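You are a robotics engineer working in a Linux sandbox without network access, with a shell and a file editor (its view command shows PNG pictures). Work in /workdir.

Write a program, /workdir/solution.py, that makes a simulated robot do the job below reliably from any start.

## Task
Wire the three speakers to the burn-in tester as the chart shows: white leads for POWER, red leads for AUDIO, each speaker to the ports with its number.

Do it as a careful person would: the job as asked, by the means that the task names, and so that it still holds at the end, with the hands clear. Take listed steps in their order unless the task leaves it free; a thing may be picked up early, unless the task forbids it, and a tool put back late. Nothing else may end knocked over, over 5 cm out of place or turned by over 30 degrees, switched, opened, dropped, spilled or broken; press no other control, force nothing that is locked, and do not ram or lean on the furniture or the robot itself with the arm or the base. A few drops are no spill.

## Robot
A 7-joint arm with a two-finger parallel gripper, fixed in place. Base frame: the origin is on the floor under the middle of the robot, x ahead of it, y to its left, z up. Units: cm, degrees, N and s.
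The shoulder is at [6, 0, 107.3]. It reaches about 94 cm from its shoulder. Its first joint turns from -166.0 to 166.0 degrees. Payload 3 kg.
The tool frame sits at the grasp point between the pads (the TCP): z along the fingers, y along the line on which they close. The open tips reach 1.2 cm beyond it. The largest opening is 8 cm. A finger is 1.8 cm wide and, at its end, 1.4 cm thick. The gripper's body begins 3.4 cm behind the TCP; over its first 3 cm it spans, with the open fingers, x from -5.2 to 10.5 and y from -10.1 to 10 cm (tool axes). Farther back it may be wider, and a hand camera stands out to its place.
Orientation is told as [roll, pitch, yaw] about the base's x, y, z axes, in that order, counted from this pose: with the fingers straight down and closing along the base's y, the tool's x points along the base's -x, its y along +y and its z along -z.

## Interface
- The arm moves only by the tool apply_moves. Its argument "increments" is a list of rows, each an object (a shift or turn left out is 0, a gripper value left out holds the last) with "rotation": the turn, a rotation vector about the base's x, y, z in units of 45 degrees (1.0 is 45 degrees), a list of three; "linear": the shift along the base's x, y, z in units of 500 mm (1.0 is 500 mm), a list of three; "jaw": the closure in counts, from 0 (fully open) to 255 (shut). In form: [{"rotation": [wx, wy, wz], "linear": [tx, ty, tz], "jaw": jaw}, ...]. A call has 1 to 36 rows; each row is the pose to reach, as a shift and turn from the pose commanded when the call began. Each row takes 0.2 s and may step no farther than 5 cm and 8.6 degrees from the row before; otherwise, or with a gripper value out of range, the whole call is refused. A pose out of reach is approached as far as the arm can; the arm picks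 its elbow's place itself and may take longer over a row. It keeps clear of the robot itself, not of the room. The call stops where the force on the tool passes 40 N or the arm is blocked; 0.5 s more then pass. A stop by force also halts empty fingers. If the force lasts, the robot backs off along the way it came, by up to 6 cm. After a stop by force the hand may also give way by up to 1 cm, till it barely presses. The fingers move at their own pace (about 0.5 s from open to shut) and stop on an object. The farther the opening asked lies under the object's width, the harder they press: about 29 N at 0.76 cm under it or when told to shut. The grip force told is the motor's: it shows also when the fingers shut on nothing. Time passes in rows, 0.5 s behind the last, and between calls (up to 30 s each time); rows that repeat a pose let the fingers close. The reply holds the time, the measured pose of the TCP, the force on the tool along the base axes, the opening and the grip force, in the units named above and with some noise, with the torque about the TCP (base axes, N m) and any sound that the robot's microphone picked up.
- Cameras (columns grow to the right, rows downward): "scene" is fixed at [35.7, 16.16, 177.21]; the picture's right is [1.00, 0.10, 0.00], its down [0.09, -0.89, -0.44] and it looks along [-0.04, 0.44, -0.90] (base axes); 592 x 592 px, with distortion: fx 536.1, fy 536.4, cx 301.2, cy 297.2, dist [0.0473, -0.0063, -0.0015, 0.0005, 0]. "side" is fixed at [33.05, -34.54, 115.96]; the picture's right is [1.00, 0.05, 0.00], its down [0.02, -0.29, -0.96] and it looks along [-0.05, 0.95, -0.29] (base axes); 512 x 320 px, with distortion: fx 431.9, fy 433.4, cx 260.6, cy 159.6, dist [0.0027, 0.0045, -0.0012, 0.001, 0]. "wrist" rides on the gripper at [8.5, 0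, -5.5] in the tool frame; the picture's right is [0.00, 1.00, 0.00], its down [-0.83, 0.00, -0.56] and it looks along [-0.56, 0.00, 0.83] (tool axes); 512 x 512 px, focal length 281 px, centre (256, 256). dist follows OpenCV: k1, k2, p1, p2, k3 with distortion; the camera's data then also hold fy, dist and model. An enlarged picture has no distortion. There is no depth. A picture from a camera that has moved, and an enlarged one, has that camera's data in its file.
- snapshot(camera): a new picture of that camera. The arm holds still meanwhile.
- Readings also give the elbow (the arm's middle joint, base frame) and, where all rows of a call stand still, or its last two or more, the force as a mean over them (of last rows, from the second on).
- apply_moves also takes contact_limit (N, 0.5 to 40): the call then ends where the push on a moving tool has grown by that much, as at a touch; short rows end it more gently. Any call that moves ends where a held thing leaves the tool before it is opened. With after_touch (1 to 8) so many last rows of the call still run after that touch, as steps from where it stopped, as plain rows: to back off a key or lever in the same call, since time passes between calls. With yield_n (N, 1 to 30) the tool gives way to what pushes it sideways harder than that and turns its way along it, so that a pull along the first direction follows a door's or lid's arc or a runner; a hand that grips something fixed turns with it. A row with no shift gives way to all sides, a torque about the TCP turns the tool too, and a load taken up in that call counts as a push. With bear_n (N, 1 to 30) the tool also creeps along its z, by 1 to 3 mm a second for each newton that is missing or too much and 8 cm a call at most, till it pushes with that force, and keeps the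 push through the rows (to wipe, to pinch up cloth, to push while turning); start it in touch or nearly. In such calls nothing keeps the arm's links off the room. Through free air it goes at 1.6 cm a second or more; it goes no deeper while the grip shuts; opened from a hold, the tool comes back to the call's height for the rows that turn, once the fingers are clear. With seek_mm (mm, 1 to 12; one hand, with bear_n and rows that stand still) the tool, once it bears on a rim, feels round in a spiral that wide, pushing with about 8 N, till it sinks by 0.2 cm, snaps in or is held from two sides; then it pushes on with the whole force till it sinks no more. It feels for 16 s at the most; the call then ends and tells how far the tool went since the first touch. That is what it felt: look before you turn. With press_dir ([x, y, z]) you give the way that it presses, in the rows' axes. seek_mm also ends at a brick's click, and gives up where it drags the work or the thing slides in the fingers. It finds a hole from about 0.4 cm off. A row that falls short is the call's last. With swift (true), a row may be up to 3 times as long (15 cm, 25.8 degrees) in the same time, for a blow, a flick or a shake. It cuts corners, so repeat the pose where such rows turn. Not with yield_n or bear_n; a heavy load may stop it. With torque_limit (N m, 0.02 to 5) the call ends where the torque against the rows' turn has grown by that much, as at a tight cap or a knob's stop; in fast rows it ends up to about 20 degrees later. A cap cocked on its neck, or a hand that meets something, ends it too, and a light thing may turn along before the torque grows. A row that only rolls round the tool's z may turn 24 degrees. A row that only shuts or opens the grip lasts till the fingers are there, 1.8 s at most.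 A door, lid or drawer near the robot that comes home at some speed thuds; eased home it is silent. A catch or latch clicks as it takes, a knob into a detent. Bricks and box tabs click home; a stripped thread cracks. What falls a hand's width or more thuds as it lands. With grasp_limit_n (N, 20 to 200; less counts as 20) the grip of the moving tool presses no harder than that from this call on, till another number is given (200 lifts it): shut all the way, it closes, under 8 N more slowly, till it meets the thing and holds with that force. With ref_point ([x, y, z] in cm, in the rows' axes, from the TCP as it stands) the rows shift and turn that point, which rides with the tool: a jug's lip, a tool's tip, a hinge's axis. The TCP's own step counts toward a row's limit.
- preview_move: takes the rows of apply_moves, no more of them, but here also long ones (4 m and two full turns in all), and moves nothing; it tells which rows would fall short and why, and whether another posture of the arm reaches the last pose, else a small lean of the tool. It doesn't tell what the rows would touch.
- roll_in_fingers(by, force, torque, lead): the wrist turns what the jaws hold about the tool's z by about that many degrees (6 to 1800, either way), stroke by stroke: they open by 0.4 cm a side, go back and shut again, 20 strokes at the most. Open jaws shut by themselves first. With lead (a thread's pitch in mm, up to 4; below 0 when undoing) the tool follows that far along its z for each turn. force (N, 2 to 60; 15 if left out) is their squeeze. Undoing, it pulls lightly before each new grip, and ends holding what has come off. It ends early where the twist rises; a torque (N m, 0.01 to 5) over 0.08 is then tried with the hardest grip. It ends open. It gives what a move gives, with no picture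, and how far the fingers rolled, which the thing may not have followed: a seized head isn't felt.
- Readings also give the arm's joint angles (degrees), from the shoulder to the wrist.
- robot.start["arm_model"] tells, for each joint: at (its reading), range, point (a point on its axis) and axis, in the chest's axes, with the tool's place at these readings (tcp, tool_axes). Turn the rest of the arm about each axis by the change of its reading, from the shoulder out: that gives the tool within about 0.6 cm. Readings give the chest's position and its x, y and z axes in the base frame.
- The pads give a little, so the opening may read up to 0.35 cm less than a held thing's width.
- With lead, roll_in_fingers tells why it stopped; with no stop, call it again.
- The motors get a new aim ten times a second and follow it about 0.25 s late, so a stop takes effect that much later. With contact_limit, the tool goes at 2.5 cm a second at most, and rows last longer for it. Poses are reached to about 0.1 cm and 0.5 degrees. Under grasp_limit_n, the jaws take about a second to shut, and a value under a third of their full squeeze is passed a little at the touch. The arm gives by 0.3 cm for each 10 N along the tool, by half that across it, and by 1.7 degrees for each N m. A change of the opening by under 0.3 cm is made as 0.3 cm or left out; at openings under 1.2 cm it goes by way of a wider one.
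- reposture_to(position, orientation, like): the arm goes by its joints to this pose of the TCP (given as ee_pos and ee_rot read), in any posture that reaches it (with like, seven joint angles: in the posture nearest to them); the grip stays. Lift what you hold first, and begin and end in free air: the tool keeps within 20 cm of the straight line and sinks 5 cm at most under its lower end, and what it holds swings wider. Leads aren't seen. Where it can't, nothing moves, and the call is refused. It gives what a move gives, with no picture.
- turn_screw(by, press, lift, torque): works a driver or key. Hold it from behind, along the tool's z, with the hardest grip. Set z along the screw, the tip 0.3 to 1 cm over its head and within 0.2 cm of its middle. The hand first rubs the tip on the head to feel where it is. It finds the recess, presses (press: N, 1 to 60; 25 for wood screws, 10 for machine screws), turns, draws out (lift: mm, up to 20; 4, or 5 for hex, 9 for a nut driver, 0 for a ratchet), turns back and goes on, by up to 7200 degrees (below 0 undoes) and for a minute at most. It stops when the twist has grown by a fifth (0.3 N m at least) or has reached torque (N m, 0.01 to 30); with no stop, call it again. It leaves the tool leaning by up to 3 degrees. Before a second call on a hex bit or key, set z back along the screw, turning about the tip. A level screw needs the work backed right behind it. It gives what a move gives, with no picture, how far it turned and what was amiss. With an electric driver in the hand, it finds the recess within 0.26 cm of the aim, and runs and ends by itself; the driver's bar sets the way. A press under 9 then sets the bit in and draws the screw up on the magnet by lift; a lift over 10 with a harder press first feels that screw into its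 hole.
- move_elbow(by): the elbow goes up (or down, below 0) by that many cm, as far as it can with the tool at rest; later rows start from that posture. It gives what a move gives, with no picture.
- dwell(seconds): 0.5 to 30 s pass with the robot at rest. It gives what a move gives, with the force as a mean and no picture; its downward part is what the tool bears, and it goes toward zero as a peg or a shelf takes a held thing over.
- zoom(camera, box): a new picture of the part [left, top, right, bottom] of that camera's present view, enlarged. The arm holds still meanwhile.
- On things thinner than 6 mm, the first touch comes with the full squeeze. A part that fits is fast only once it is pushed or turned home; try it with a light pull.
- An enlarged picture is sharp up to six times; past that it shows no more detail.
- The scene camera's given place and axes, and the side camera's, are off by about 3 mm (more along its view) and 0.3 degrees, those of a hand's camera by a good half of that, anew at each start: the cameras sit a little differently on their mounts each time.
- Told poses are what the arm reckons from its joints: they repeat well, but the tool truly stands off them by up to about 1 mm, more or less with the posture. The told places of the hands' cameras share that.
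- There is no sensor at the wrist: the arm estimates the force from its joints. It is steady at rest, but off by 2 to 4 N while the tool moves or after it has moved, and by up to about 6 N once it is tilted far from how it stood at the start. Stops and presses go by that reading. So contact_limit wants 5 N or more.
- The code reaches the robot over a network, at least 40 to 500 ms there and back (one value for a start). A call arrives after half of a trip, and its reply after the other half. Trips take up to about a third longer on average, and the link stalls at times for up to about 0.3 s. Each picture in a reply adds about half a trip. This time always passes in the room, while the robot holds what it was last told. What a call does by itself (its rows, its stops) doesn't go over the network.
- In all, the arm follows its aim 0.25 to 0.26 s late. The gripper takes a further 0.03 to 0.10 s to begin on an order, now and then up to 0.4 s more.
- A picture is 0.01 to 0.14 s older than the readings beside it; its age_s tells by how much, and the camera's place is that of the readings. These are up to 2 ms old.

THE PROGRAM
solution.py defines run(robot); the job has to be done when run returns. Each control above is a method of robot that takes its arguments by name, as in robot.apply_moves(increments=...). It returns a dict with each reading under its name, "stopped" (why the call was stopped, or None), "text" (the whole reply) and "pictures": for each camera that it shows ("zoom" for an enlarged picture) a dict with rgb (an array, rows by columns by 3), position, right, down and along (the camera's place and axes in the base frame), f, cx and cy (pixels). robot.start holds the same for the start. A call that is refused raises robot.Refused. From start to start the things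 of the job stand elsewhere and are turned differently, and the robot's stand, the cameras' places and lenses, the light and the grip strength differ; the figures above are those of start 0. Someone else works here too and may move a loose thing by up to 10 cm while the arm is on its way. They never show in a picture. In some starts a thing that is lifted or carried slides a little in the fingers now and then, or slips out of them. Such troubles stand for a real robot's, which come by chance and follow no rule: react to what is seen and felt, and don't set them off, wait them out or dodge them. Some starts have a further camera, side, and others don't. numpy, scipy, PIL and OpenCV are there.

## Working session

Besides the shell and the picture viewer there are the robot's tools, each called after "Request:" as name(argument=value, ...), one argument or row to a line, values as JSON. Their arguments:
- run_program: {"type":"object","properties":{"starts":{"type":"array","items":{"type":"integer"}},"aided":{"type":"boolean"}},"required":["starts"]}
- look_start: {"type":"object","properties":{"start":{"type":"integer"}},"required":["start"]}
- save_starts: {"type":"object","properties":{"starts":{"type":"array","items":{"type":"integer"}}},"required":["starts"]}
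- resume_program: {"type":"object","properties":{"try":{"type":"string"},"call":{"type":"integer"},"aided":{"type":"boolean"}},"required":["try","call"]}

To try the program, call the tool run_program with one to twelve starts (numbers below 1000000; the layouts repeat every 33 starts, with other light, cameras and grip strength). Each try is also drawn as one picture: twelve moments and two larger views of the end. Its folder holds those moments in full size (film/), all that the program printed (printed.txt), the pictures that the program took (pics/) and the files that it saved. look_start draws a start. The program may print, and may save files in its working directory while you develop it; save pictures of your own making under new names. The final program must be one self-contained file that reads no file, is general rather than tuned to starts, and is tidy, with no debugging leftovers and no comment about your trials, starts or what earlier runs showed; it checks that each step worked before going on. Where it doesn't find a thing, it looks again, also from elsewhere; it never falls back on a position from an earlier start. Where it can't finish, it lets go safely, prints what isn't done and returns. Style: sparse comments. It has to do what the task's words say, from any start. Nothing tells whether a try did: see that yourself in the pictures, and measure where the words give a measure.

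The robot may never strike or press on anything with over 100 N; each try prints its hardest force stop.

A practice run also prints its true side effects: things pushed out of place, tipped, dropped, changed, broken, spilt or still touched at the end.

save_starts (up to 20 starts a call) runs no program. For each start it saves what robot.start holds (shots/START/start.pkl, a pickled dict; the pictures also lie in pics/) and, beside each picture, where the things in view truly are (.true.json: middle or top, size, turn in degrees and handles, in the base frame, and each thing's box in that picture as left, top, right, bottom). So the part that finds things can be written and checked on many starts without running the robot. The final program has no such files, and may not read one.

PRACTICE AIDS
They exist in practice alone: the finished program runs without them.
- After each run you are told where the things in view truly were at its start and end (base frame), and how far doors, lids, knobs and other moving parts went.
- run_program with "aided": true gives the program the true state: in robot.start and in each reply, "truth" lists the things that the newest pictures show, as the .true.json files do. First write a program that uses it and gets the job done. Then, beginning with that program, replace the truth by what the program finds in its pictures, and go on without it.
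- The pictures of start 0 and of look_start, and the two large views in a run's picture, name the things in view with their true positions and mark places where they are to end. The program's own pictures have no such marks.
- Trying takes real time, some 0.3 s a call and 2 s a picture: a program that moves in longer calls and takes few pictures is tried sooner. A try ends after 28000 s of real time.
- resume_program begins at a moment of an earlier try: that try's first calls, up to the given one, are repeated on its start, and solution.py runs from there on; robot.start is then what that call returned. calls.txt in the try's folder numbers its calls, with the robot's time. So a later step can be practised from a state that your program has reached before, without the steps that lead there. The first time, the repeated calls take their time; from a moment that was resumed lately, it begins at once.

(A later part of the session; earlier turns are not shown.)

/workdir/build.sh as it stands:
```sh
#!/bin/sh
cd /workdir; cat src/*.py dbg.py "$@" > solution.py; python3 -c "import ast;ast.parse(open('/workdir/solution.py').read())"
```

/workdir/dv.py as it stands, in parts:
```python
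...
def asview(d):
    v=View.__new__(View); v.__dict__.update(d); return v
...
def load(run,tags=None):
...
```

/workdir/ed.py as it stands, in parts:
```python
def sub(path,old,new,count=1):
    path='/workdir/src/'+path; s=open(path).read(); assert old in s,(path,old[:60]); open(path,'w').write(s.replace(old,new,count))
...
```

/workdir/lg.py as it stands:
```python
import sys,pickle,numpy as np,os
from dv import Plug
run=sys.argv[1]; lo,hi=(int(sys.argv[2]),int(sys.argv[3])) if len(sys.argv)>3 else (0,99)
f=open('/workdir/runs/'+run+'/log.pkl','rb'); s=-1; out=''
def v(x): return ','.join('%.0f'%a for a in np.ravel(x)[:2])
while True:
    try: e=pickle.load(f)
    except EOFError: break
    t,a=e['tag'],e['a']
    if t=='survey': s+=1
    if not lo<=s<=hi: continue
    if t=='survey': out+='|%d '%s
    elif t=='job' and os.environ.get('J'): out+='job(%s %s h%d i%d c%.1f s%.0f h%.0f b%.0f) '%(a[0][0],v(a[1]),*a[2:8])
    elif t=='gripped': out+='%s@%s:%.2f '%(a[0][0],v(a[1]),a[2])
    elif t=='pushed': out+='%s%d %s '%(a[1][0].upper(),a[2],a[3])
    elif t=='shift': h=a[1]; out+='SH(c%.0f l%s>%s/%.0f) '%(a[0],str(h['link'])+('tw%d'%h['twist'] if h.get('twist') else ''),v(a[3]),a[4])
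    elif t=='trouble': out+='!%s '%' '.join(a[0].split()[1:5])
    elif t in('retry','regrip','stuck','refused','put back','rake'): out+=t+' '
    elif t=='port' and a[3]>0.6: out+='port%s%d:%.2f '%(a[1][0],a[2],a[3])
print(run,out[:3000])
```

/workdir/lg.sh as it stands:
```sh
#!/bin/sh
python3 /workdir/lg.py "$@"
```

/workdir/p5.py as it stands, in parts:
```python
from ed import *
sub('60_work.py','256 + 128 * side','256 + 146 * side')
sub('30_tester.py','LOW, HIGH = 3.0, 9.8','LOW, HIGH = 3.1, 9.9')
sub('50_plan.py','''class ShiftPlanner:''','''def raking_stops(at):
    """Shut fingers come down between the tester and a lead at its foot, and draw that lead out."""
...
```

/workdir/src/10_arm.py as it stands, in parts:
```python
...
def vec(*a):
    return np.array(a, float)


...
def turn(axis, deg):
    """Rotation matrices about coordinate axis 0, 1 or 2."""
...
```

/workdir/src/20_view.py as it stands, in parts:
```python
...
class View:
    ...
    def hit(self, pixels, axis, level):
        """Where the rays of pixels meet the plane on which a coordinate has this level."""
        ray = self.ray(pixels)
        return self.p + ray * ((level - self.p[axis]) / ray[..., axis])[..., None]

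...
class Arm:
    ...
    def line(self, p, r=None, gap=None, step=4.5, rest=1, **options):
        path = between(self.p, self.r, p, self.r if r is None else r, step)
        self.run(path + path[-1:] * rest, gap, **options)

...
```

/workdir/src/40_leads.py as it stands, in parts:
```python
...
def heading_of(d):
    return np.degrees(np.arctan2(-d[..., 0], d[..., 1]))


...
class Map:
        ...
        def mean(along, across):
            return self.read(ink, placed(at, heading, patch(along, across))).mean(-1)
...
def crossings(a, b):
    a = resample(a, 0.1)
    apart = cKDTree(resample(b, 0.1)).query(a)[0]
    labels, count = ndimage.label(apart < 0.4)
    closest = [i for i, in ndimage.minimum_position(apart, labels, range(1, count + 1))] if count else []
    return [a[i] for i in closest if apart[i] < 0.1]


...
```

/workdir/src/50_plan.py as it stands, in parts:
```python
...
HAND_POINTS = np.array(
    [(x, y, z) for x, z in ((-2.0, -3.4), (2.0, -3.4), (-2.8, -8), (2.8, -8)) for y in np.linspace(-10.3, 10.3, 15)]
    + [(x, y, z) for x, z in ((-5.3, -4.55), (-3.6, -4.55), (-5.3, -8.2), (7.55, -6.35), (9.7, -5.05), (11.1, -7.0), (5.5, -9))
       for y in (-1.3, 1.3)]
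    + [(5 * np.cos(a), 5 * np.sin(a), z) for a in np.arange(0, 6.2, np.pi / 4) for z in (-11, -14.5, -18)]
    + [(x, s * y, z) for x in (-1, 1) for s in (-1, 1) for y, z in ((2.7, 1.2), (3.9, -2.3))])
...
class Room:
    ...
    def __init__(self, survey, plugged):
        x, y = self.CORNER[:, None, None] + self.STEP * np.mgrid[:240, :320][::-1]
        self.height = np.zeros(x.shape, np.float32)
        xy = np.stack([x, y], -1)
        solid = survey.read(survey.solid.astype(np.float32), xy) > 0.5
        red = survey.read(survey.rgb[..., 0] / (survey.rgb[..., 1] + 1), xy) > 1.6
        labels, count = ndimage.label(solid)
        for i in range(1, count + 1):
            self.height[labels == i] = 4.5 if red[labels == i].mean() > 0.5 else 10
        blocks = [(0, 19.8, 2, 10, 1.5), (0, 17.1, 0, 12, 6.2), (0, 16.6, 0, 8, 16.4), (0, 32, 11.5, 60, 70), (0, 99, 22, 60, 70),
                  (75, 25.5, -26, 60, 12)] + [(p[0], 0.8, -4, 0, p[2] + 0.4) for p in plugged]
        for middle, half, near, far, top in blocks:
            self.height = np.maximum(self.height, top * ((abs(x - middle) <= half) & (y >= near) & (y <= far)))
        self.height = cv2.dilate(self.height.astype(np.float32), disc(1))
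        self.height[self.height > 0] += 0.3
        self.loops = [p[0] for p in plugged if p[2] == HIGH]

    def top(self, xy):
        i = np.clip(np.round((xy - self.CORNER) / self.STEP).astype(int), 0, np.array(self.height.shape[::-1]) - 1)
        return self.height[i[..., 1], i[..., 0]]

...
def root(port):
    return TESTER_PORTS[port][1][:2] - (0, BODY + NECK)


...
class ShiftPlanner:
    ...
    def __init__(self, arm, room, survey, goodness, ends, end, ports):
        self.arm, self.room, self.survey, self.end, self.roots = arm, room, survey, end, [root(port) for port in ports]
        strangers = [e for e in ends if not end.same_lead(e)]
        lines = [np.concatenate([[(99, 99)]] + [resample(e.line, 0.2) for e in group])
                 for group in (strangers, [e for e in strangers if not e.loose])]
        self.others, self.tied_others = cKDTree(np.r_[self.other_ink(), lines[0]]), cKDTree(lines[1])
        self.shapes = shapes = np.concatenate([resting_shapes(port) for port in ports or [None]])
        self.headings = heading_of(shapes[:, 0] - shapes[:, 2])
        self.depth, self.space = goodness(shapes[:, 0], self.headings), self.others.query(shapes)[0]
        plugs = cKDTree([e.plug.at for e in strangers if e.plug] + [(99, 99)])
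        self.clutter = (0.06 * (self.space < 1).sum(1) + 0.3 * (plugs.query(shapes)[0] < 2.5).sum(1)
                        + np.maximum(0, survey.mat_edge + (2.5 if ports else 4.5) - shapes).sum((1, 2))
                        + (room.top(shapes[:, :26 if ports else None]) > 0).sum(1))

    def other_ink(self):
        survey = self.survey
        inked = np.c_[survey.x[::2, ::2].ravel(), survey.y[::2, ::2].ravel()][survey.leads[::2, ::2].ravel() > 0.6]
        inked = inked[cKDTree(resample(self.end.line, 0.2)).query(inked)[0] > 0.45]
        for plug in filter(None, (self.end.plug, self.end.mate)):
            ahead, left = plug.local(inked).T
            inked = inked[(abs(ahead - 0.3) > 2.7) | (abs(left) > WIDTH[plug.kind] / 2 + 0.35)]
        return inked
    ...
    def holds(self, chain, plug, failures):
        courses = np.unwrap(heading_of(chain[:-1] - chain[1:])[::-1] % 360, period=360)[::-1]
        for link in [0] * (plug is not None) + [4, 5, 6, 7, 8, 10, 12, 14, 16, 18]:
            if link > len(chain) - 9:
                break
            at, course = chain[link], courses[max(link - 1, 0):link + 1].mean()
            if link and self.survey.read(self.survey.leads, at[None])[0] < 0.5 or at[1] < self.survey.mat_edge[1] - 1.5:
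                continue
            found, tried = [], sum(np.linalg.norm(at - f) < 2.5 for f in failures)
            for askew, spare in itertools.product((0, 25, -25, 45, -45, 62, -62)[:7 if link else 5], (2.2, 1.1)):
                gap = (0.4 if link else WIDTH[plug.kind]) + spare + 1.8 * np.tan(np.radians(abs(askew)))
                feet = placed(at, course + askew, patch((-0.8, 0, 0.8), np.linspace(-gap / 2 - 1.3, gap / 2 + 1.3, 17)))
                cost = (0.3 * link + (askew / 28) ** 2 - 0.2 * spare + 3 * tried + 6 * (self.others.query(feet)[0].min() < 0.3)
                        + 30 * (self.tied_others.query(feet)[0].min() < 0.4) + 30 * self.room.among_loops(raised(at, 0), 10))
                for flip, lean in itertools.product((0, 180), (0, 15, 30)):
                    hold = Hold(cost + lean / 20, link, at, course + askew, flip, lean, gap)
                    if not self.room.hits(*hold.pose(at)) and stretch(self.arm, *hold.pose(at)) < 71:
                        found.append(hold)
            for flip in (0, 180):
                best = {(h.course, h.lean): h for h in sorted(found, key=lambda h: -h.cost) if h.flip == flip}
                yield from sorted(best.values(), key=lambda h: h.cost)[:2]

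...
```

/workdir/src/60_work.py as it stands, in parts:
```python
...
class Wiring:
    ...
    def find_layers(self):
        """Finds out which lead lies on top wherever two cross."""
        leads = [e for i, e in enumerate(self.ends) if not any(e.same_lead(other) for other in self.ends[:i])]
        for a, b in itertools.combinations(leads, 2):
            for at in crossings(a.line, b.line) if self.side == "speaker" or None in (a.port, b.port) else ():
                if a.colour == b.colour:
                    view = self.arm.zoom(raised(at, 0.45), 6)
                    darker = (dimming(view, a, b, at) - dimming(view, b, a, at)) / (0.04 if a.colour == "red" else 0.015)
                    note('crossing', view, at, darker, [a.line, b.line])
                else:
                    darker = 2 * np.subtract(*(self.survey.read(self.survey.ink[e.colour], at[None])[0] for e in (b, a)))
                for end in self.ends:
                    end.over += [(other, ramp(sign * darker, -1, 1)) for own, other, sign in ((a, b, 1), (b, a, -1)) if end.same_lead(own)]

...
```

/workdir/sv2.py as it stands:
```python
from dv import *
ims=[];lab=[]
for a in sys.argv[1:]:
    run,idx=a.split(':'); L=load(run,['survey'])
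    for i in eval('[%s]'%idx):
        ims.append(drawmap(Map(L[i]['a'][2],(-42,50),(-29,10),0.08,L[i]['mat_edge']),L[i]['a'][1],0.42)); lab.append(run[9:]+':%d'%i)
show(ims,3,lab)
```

View /workdir/runs/050_start240/film/05_197s.png

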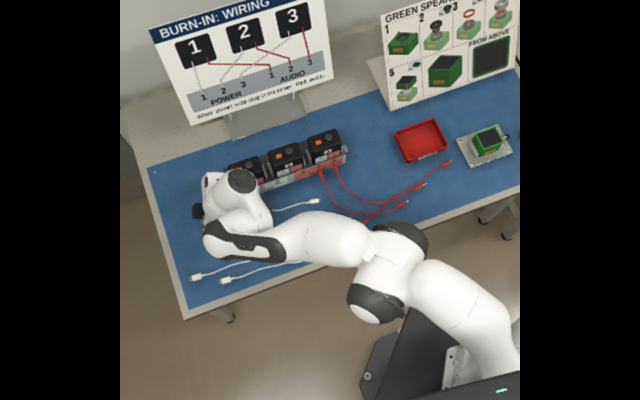

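```bash
cd /workdir && cat > t30.py <<'E'
from dv import *
def links(e):
    q=e['q']; r=np.eye(3); p=e['shoulder'].copy(); pts=[]; axs=[]
    K=Kinematics
    for i, link in enumerate((0 * X, 0 * X, K.UPPER, K.FORE, 0 * X, K.HAND, 0 * X)):
        pts.append(p); axs.append(r[:,2-i%2]); r=r@turn(2-i%2,q[i]); p=p+r@link
    return (np.array(pts+[p])-e['origin'])@e['axes'], np.array(axs)@e['axes']
for run in ('050_start240','050_start246'):
  for e in load(run,['FORCE','trouble']):
    if e['tag']=='trouble' and 'came down' not in e['a'][0]: continue
    P,A=links(e); print(run,e['n'],e['tag'],'tcp',e['p'],'wrist',P[5],'ax5',A[4],'ax6',A[5],'j7 top',e['p']-20.7*e['r'][:,2])
    H=e['p']+HAND_POINTS@e['r'].T
    if '240' in run:
        d=np.linalg.norm(np.maximum(0,np.c_[-16.6-H[:,0],-H[:,1],H[:,2]-16.4]),axis=1); i=np.argsort(d)[:4]; print([(HAND_POINTS[k].round(1).tolist(),H[k].round(1).tolist(),d[k].round(2)) for k in i])
E
python3 t30.py; grep -l FORCE runs/0[3-5]*/log.txt | while read f; do echo $f; grep FORCE $f | cut -c1-120; done; grep -c "came down" runs/0[3-5]*/log.txt | grep -v ":0"
```

```text
050_start240 64 trouble tcp [-26.07  -2.66   2.18] wrist [-14.58 -13.28  18.39] ax5 [-0.51  0.58 -0.64] ax6 [-0.86 -0.27  0.43] j7 top [-16.23  -4.82  20.26]
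[([2.8, -10.3, -8.0], [-17.7, 6.1, 7.8], np.float64(1.09)), ([3.5, -3.5, -11.0], [-17.1, -1.0, 10.1], np.float64(1.11)), ([3.5, -3.5, -14.5], [-15.4, -1.4, 13.1], np.float64(1.37)), ([2.8, -8.8, -8.0], [-18.0, 4.6, 7.8], np.float64(1.4))]
050_start240 65 FORCE tcp [-26.11  -2.83   3.89] wrist [-14.48 -13.27  20.12] ax5 [-0.51  0.58 -0.63] ax6 [-0.85 -0.28  0.44] j7 top [-16.21  -4.82  21.95]
[([2.8, -10.3, -8.0], [-17.8, 6.0, 9.4], np.float64(1.15)), ([3.5, -3.5, -11.0], [-17.1, -1.1, 11.7], np.float64(1.19)), ([3.5, -3.5, -14.5], [-15.4, -1.4, 14.8], np.float64(1.42)), ([2.8, -8.8, -8.0], [-18.1, 4.5, 9.4], np.float64(1.46))]
050_start240 110 trouble tcp [-26.07  -2.61   2.61] wrist [-14.29 -13.37  18.47] ax5 [-0.52  0.56 -0.64] ax6 [-0.85 -0.32  0.41] j7 top [-16.37  -5.1   20.72]
[([2.8, -10.3, -8.0], [-17.7, 6.0, 8.4], np.float64(1.1)), ([3.5, -3.5, -11.0], [-17.1, -1.1, 10.6], np.float64(1.24)), ([2.8, -8.8, -8.0], [-18.0, 4.5, 8.4], np.float64(1.42)), ([3.5, -3.5, -14.5], [-15.5, -1.5, 13.7], np.float64(1.54))]
050_start240 120 FORCE tcp [-26.12  -2.72   4.08] wrist [-14.14 -13.13  20.05] ax5 [-0.53  0.56 -0.63] ax6 [-0.84 -0.31  0.44] j7 top [-16.07  -4.76  22.06]
[([3.5, -3.5, -11.0], [-17.1, -0.9, 11.9], np.float64(1.03)), ([3.5, -3.5, -14.5], [-15.4, -1.2, 14.9], np.float64(1.25)), ([2.8, -10.3, -8.0], [-17.9, 6.2, 9.7], np.float64(1.3)), ([-0.0, -5.0, -14.5], [-18.1, 0.8, 16.7], np.float64(1.57))]
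050_start246 89 FORCE tcp [22.54 -9.07  1.16] wrist [ 22.76 -17.86  21.89] ax5 [-0.    0.29 -0.96] ax6 [-1.   -0.02 -0.  ] j7 top [22.54 -9.07 21.86]
050_start246 298 FORCE tcp [ 16.9  -20.73   1.18] wrist [ 15.85 -29.43  21.88] ax5 [ 0.01  0.1  -0.99] ax6 [-0.99  0.13  0.  ] j7 top [ 16.95 -20.71  21.88]
050_start246 376 trouble tcp [33.13 -8.33  2.33] wrist [ 31.51 -20.5   21.16] ax5 [ 0.18  0.22 -0.96] ax6 [-0.95 -0.22 -0.22] j7 top [ 29.27 -12.05  22.32]
050_start246 383 trouble tcp [33.09 -8.32  2.32] wrist [ 30.   -20.47  21.03] ax5 [ 0.19  0.21 -0.96] ax6 [-0.98 -0.07 -0.2 ] j7 top [ 29.13 -11.82  22.33]
050_start246 390 trouble tcp [33.03 -8.29  2.3 ] wrist [ 30.62 -20.38  21.16] ax5 [ 0.18  0.22 -0.96] ax6 [-0.97 -0.14 -0.22] j7 top [ 29.05 -11.76  22.31]
050_start246 397 FORCE tcp [30.34 -7.45  4.32] wrist [ 24.38 -16.11  24.23] ax5 [ 0.31  0.37 -0.88] ax6 [0.25 0.86 0.45] j7 top [ 32.83 -17.53  22.23]
050_start246 412 FORCE tcp [ 22.97 -17.67   1.13] wrist [ 30.15 -22.73  21.86] ax5 [-0.56  0.39 -0.73] ax6 [-0.58 -0.82  0.  ] j7 top [ 22.92 -17.65  21.83]
050_start246 1153 FORCE tcp [ 21.93 -20.96   1.4 ] wrist [ 17.15 -30.61  21.17] ax5 [ 0.31  0.14 -0.94] ax6 [-0.91 -0.25 -0.34] j7 top [ 14.91 -22.07  20.84]
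runs/044_start211/log.txt
320 t798 FORCE [ 19.47 -21.31   1.56] 1.89 [0.7  1.28 0.2 ] stopped in row 12: the force on the tool passed its limit at
347 t867 FORCE [  9.16 -24.12   1.38] 0.73 [ 0.99  1.14 -0.1 ] stopped in row 1: the force on the tool passed its limit 
runs/044_start214/log.txt
127 t217 FORCE [ 38.16 -18.47   1.48] 2.01 [-1.06  0.78  0.5 ] stopped in row 13: the force on the tool passed its limit
runs/050_start231/log.txt
130 t250 FORCE [ 20.76 -20.03   1.24] 5.00 [ 0.64 -0.92  0.9 ] stopped in row 12: the force on the tool passed its limit
runs/050_start240/log.txt
65 t104 FORCE [-26.11  -2.83   3.89] 4.47 [-1.2   0.07  0.  ] stopped in row 3: the force on the tool passed its limit a
120 t212 FORCE [-26.12  -2.72   4.08] 3.77 [0.42 0.71 0.6 ] stopped in row 4: the force on the tool passed its limit at 
runs/050_start246/log.txt
89 t169 FORCE [22.54 -9.07  1.16] 3.22 [0.85 0.43 1.1 ] stopped in row 13: the force on the tool passed its limit at 40 
298 t589 FORCE [ 16.9  -20.73   1.18] 1.47 [-0.14 -0.28  0.3 ] stopped in row 13: the force on the tool passed its limit
397 t952 FORCE [30.34 -7.45  4.32] 4.98 [-0.35 -0.21  5.8 ] stopped in row 4: the force on the tool passed its limit at 
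412 t1013 FORCE [ 22.97 -17.67   1.13] 2.61 [0.28 0.14 1.  ] stopped in row 12: the force on the tool passed its limit a
1153 t2812 FORCE [ 21.93 -20.96   1.4 ] 1.29 [-0.28 -0.28  0.9 ] stopped in row 1: the force on the tool passed its limi
runs/033_start135/log.txt:17
runs/034_start167/log.txt:1
runs/034_start174/log.txt:4
runs/047_start211/log.txt:1
runs/050_start240/log.txt:2
runs/050_start246/log.txt:3
```

```bash
cd /workdir && cat > t31.py <<'E'
from dv import *
L=load('050_start246',['survey','close','calibrated'])
e=[x for x in L if x['tag']=='survey'][19]
v=e['a'][2][1]; print(v.p)
ims=[v.rgb]
# scene view in working frame
st=pickle.load(open('shots/%d/start.pkl'%(246%33),'rb'))
cv2.imwrite('v/a.png',cv2.resize(v.rgb[...,::-1],None,fx=2,fy=2))
print(v.rgb.shape)
pickle.dump(vars(v),open('/tmp/v.pkl','wb'))
E
python3 t31.py; ls runs/050_start246/pics | head -5;  ls runs/050_start246/pics | wc -l
```

```text
[  5.11 -24.32  55.29]
(512, 512, 3)
000_scene.json
000_scene.png
000_side.json
000_side.png
000_wrist.json
1026
```

View /workdir/v/a.png

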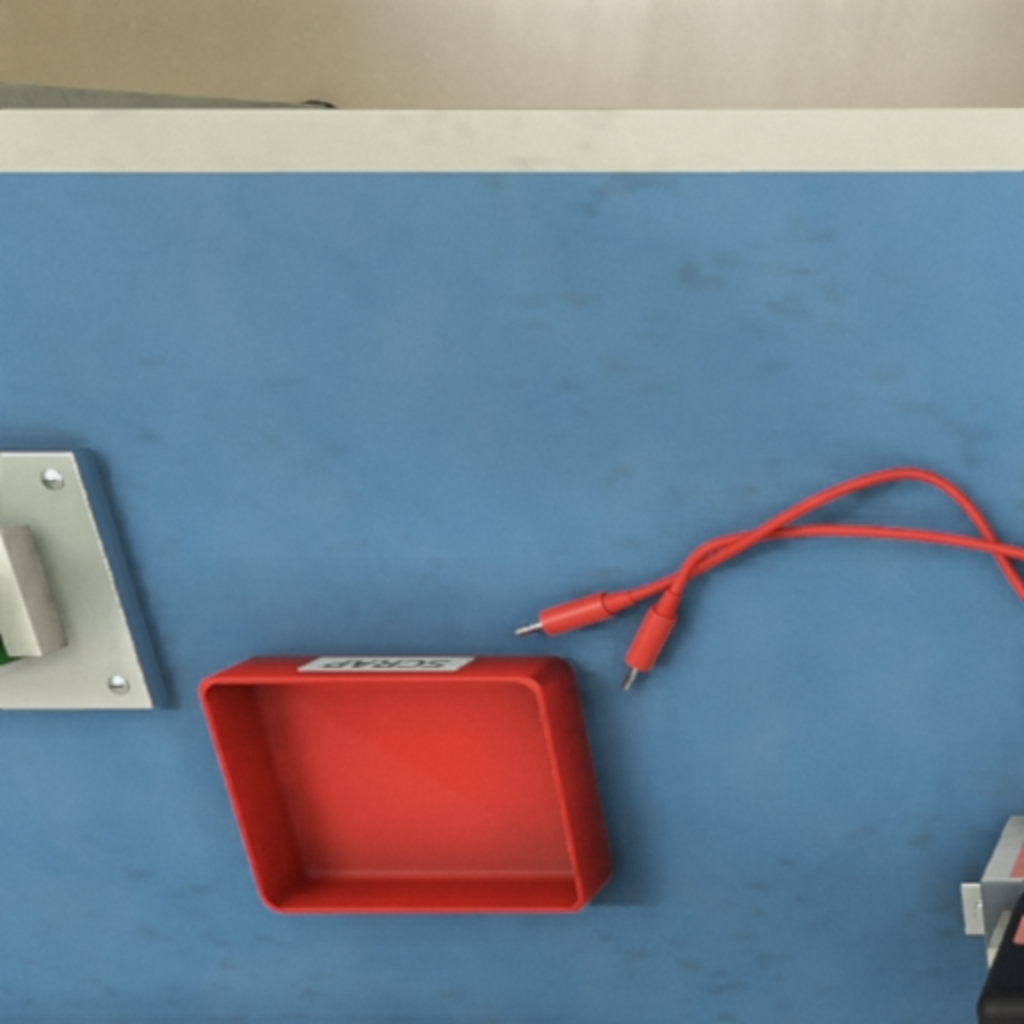

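```bash
cd /workdir && cat > t31.py <<'E'
from dv import *
v=asview(pickle.load(open('/tmp/v.pkl','rb')))
H=lambda px,z: v.hit(vec(*px)/2,2,z)
print('base: left wall',H((592,770),0),' front wall',H((400,657),0), 'inner floor right',H((285,780),0.2),'inner floor far',H((440,876),0.2))
for h in (3,3.5,4,4.5,5,5.5,6):
    print(h,'rim left',H((560,790),h)[0].round(2),'front',H((400,676),h)[1].round(2),'right',H((233,790),h)[0].round(2),'far',H((430,913),h)[1].round(2))
E
python3 t31.py
```

```text
base: left wall [33.8  -1.71  0.  ]  front wall [40.48 -6.52  0.  ] inner floor right [46.23 -1.35  0.2 ] inner floor far [40.91  2.99  0.2 ]
3 rim left 33.63 front -6.74 right 46.26 far 3.25
3.5 rim left 33.36 front -6.91 right 45.87 far 2.99
4 rim left 33.09 front -7.08 right 45.47 far 2.73
4.5 rim left 32.81 front -7.25 right 45.08 far 2.46
5 rim left 32.54 front -7.41 right 44.69 far 2.2
5.5 rim left 32.27 front -7.58 right 44.29 far 1.94
6 rim left 32.0 front -7.75 right 43.9 far 1.67
```

```bash
cd /workdir && cat ed.py && cat > e20.py <<'E'
from ed import *
sub('50_plan.py',"(5 * np.cos(a), 5 * np.sin(a), z) for a in np.arange(0, 6.2, np.pi / 4)","(6 * np.cos(a), 6 * np.sin(a), z) for a in np.arange(0, 6.2, np.pi / 6)")
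sub('50_plan.py',"((-2.0, -3.4), (2.0, -3.4), (-2.8, -8), (2.8, -8))","((-2.0, -3.4), (2.0, -3.4), (-3.2, -8), (3.2, -8))")
sub('50_plan.py',"(0, 17.1, 0, 12, 6.2), (0, 16.6, 0, 8, 16.4)","(0, 17.5, 0, 12, 6.2), (0, 17.1, 0, 8, 16.4)")
sub('50_plan.py',"- 0.2 * spare + 3 * tried +","- 0.2 * spare + 5 * tried +")
sub('50_plan.py',"""                for flip, lean in itertools.product((0, 180), (0, 15, 30)):
                    hold""","""                for flip, lean in () if self.room.top(feet).any() else itertools.product((0, 180), (0, 15, 30)):
                    hold""")
sub('50_plan.py',"""                        + (room.top(shapes[:, :26 if ports else None]) > 0).sum(1))
""","""                        + (room.top(shapes[:, :26 if ports else None]) > 0).sum(1))
        for other, surely in end.over if ports else ():
            if other.port is not None:  # lifted across a lead that lies on it, it would wind round that one
                self.clutter += 25 * surely * (self.left_of(other, shapes[:, 0]) != self.left_of(other, end.line[0]))

    def left_of(self, other, points):
        anchor = np.mean(self.roots + [root(other.port)], 0)
        return heading_of(anchor - points) < heading_of(anchor - other.line[0])
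""")
sub('60_work.py',"""            for at in crossings(a.line, b.line) if self.side == "speaker" or None in (a.port, b.port) else ():
""","""            for at in crossings(a.line, b.line)[:None if None in (a.port, b.port) else 1]:
""")
sub('60_work.py','''"""Finds out which lead lies on top wherever two cross."""''','''"""Finds out which lead lies on top where two cross; between two from the tester, the outermost crossing counts."""''')
E
python3 e20.py && python3 mkres.py 050_start246 11 && ./build.sh res.py
```

```text
def sub(path,old,new,count=1):
    path='/workdir/src/'+path; s=open(path).read(); assert old in s,(path,old[:60]); open(path,'w').write(s.replace(old,new,count))
def cut(path,a,b,new):
    path='/workdir/src/'+path; s=open(path).read(); i=s.index(a); j=s.index(b,i) if b else len(s); open(path,'w').write(s[:i]+new+s[j:])
resume at ['377', '576.0', 's', 'reposture_to'] t 576.0
```

Request:
resume_program(
  try="050_start246",
  call=377,
)

```text
start 246: the program ran to its end; ended at 801 s after 169 calls; force stops 1, the hardest at 40 N; side effects: none; picture: runs/051_start246/film.png
truly, at the start (base frame, cm): white power lead middle [2.0, 57.7, 74.2]; wide white plug middle [-9.7, 67.3, 74.4], turned 51.0 degrees; slim white plug middle [13.6, 48.1, 74.4], turned -129.0 degrees; red audio lead middle [30.8, 47.3, 74.2]; red plug middle [19.9, 58.2, 74.5], turned 45.0 degrees; red plug middle [41.6, 36.4, 74.5], turned -135.0 degrees; white power lead middle [6.5, 60.0, 74.2]; wide white plug middle [-3.9, 71.0, 74.4], turned 44.0 degrees; slim white plug middle [16.9, 49.1, 74.4], turned -136.0 degrees; red audio lead middle [34.8, 31.2, 74.2]; red plug middle [25.3, 43.3, 74.5], turned 38.0 degrees; red plug middle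 [44.3, 19.1, 74.5], turned -142.0 degrees; white power lead middle [10.4, 65.8, 74.2]; wide white plug middle [1.0, 77.6, 74.4], turned 38.0 degrees; slim white plug middle [19.7, 54.0, 74.4], turned -142.0 degrees; red audio lead middle [38.3, 51.3, 74.2]
truly, at the end (base frame, cm): white power lead middle [23.3, 55.2, 79.6]; wide white plug middle [25.2, 64.1, 76.9], turned -44.0 degrees; slim white plug middle [29.8, 59.4, 83.8], turned -46.0 degrees; red audio lead middle [28.2, 50.7, 79.4]; red plug middle [32.7, 56.9, 83.8], turned -43.0 degrees; red plug middle [37.3, 52.2, 77.0], turned 133.0 degrees; white power lead middle [16.2, 61.7, 79.1]; wide white plug middle [21.9, 67.3, 77.0], turned -44.0 degrees; slim white plug middle [21.9, 67.3, 83.8], turned -45.0 degrees; red audio lead middle [23.8, 55.2, 78.9]; red plug middle [34.1, 55.5, 77.0], turned -45.0 degrees; red plug middle [24.8, 64.8, 83.8], turned -45.0 degrees; white power lead middle [29.6, 50.5, 78.7]; wide white plug middle [28.4, 60.8, 77.0], turned -45.0 degrees; slim white plug middle [37.7, 51.4, 83.8], turned -44.0 degrees; red audio lead middle [35.2, 42.6, 79.6]
DONE 12
```

```bash
cd /workdir && ./lg.sh 051_start246 | cut -c1-1500; python3 sv2.py 051_start246:0,1,2,3,4,5 2>&1 | tail -1
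```

```text
051_start246 |0 SH(c5 l4>25,-13/-82) c@17,-21:0.27 |1 r@24,-13:0.87 S3 home |2 SH(c12 l0>24,-19/-40) c@30,-19:0.88 |3 r@28,-15:0.88 S4 home |4 r@25,-20:0.88 S5 home 
IndexError: list index out of range
```

View /workdir/v/a.png

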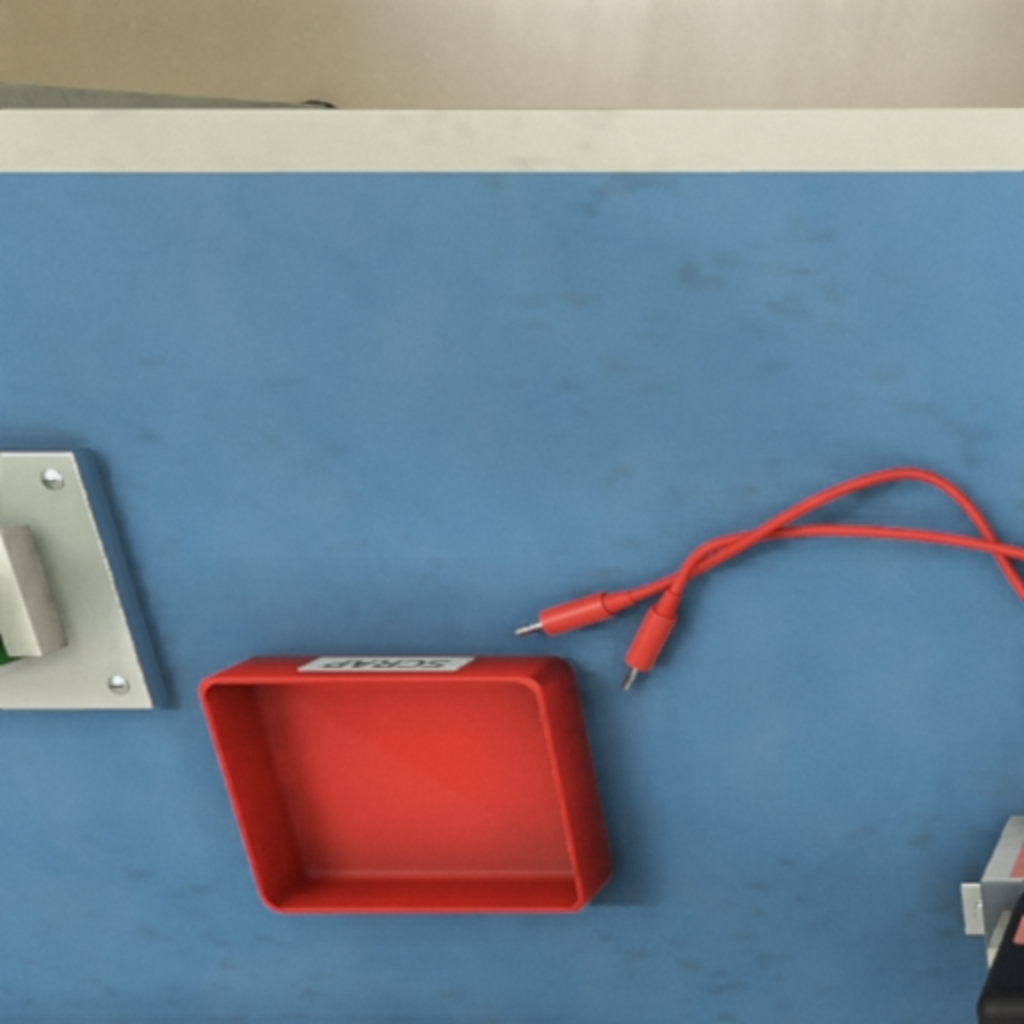

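```bash
cd /workdir && ./build.sh
```

```text
(no output)
```

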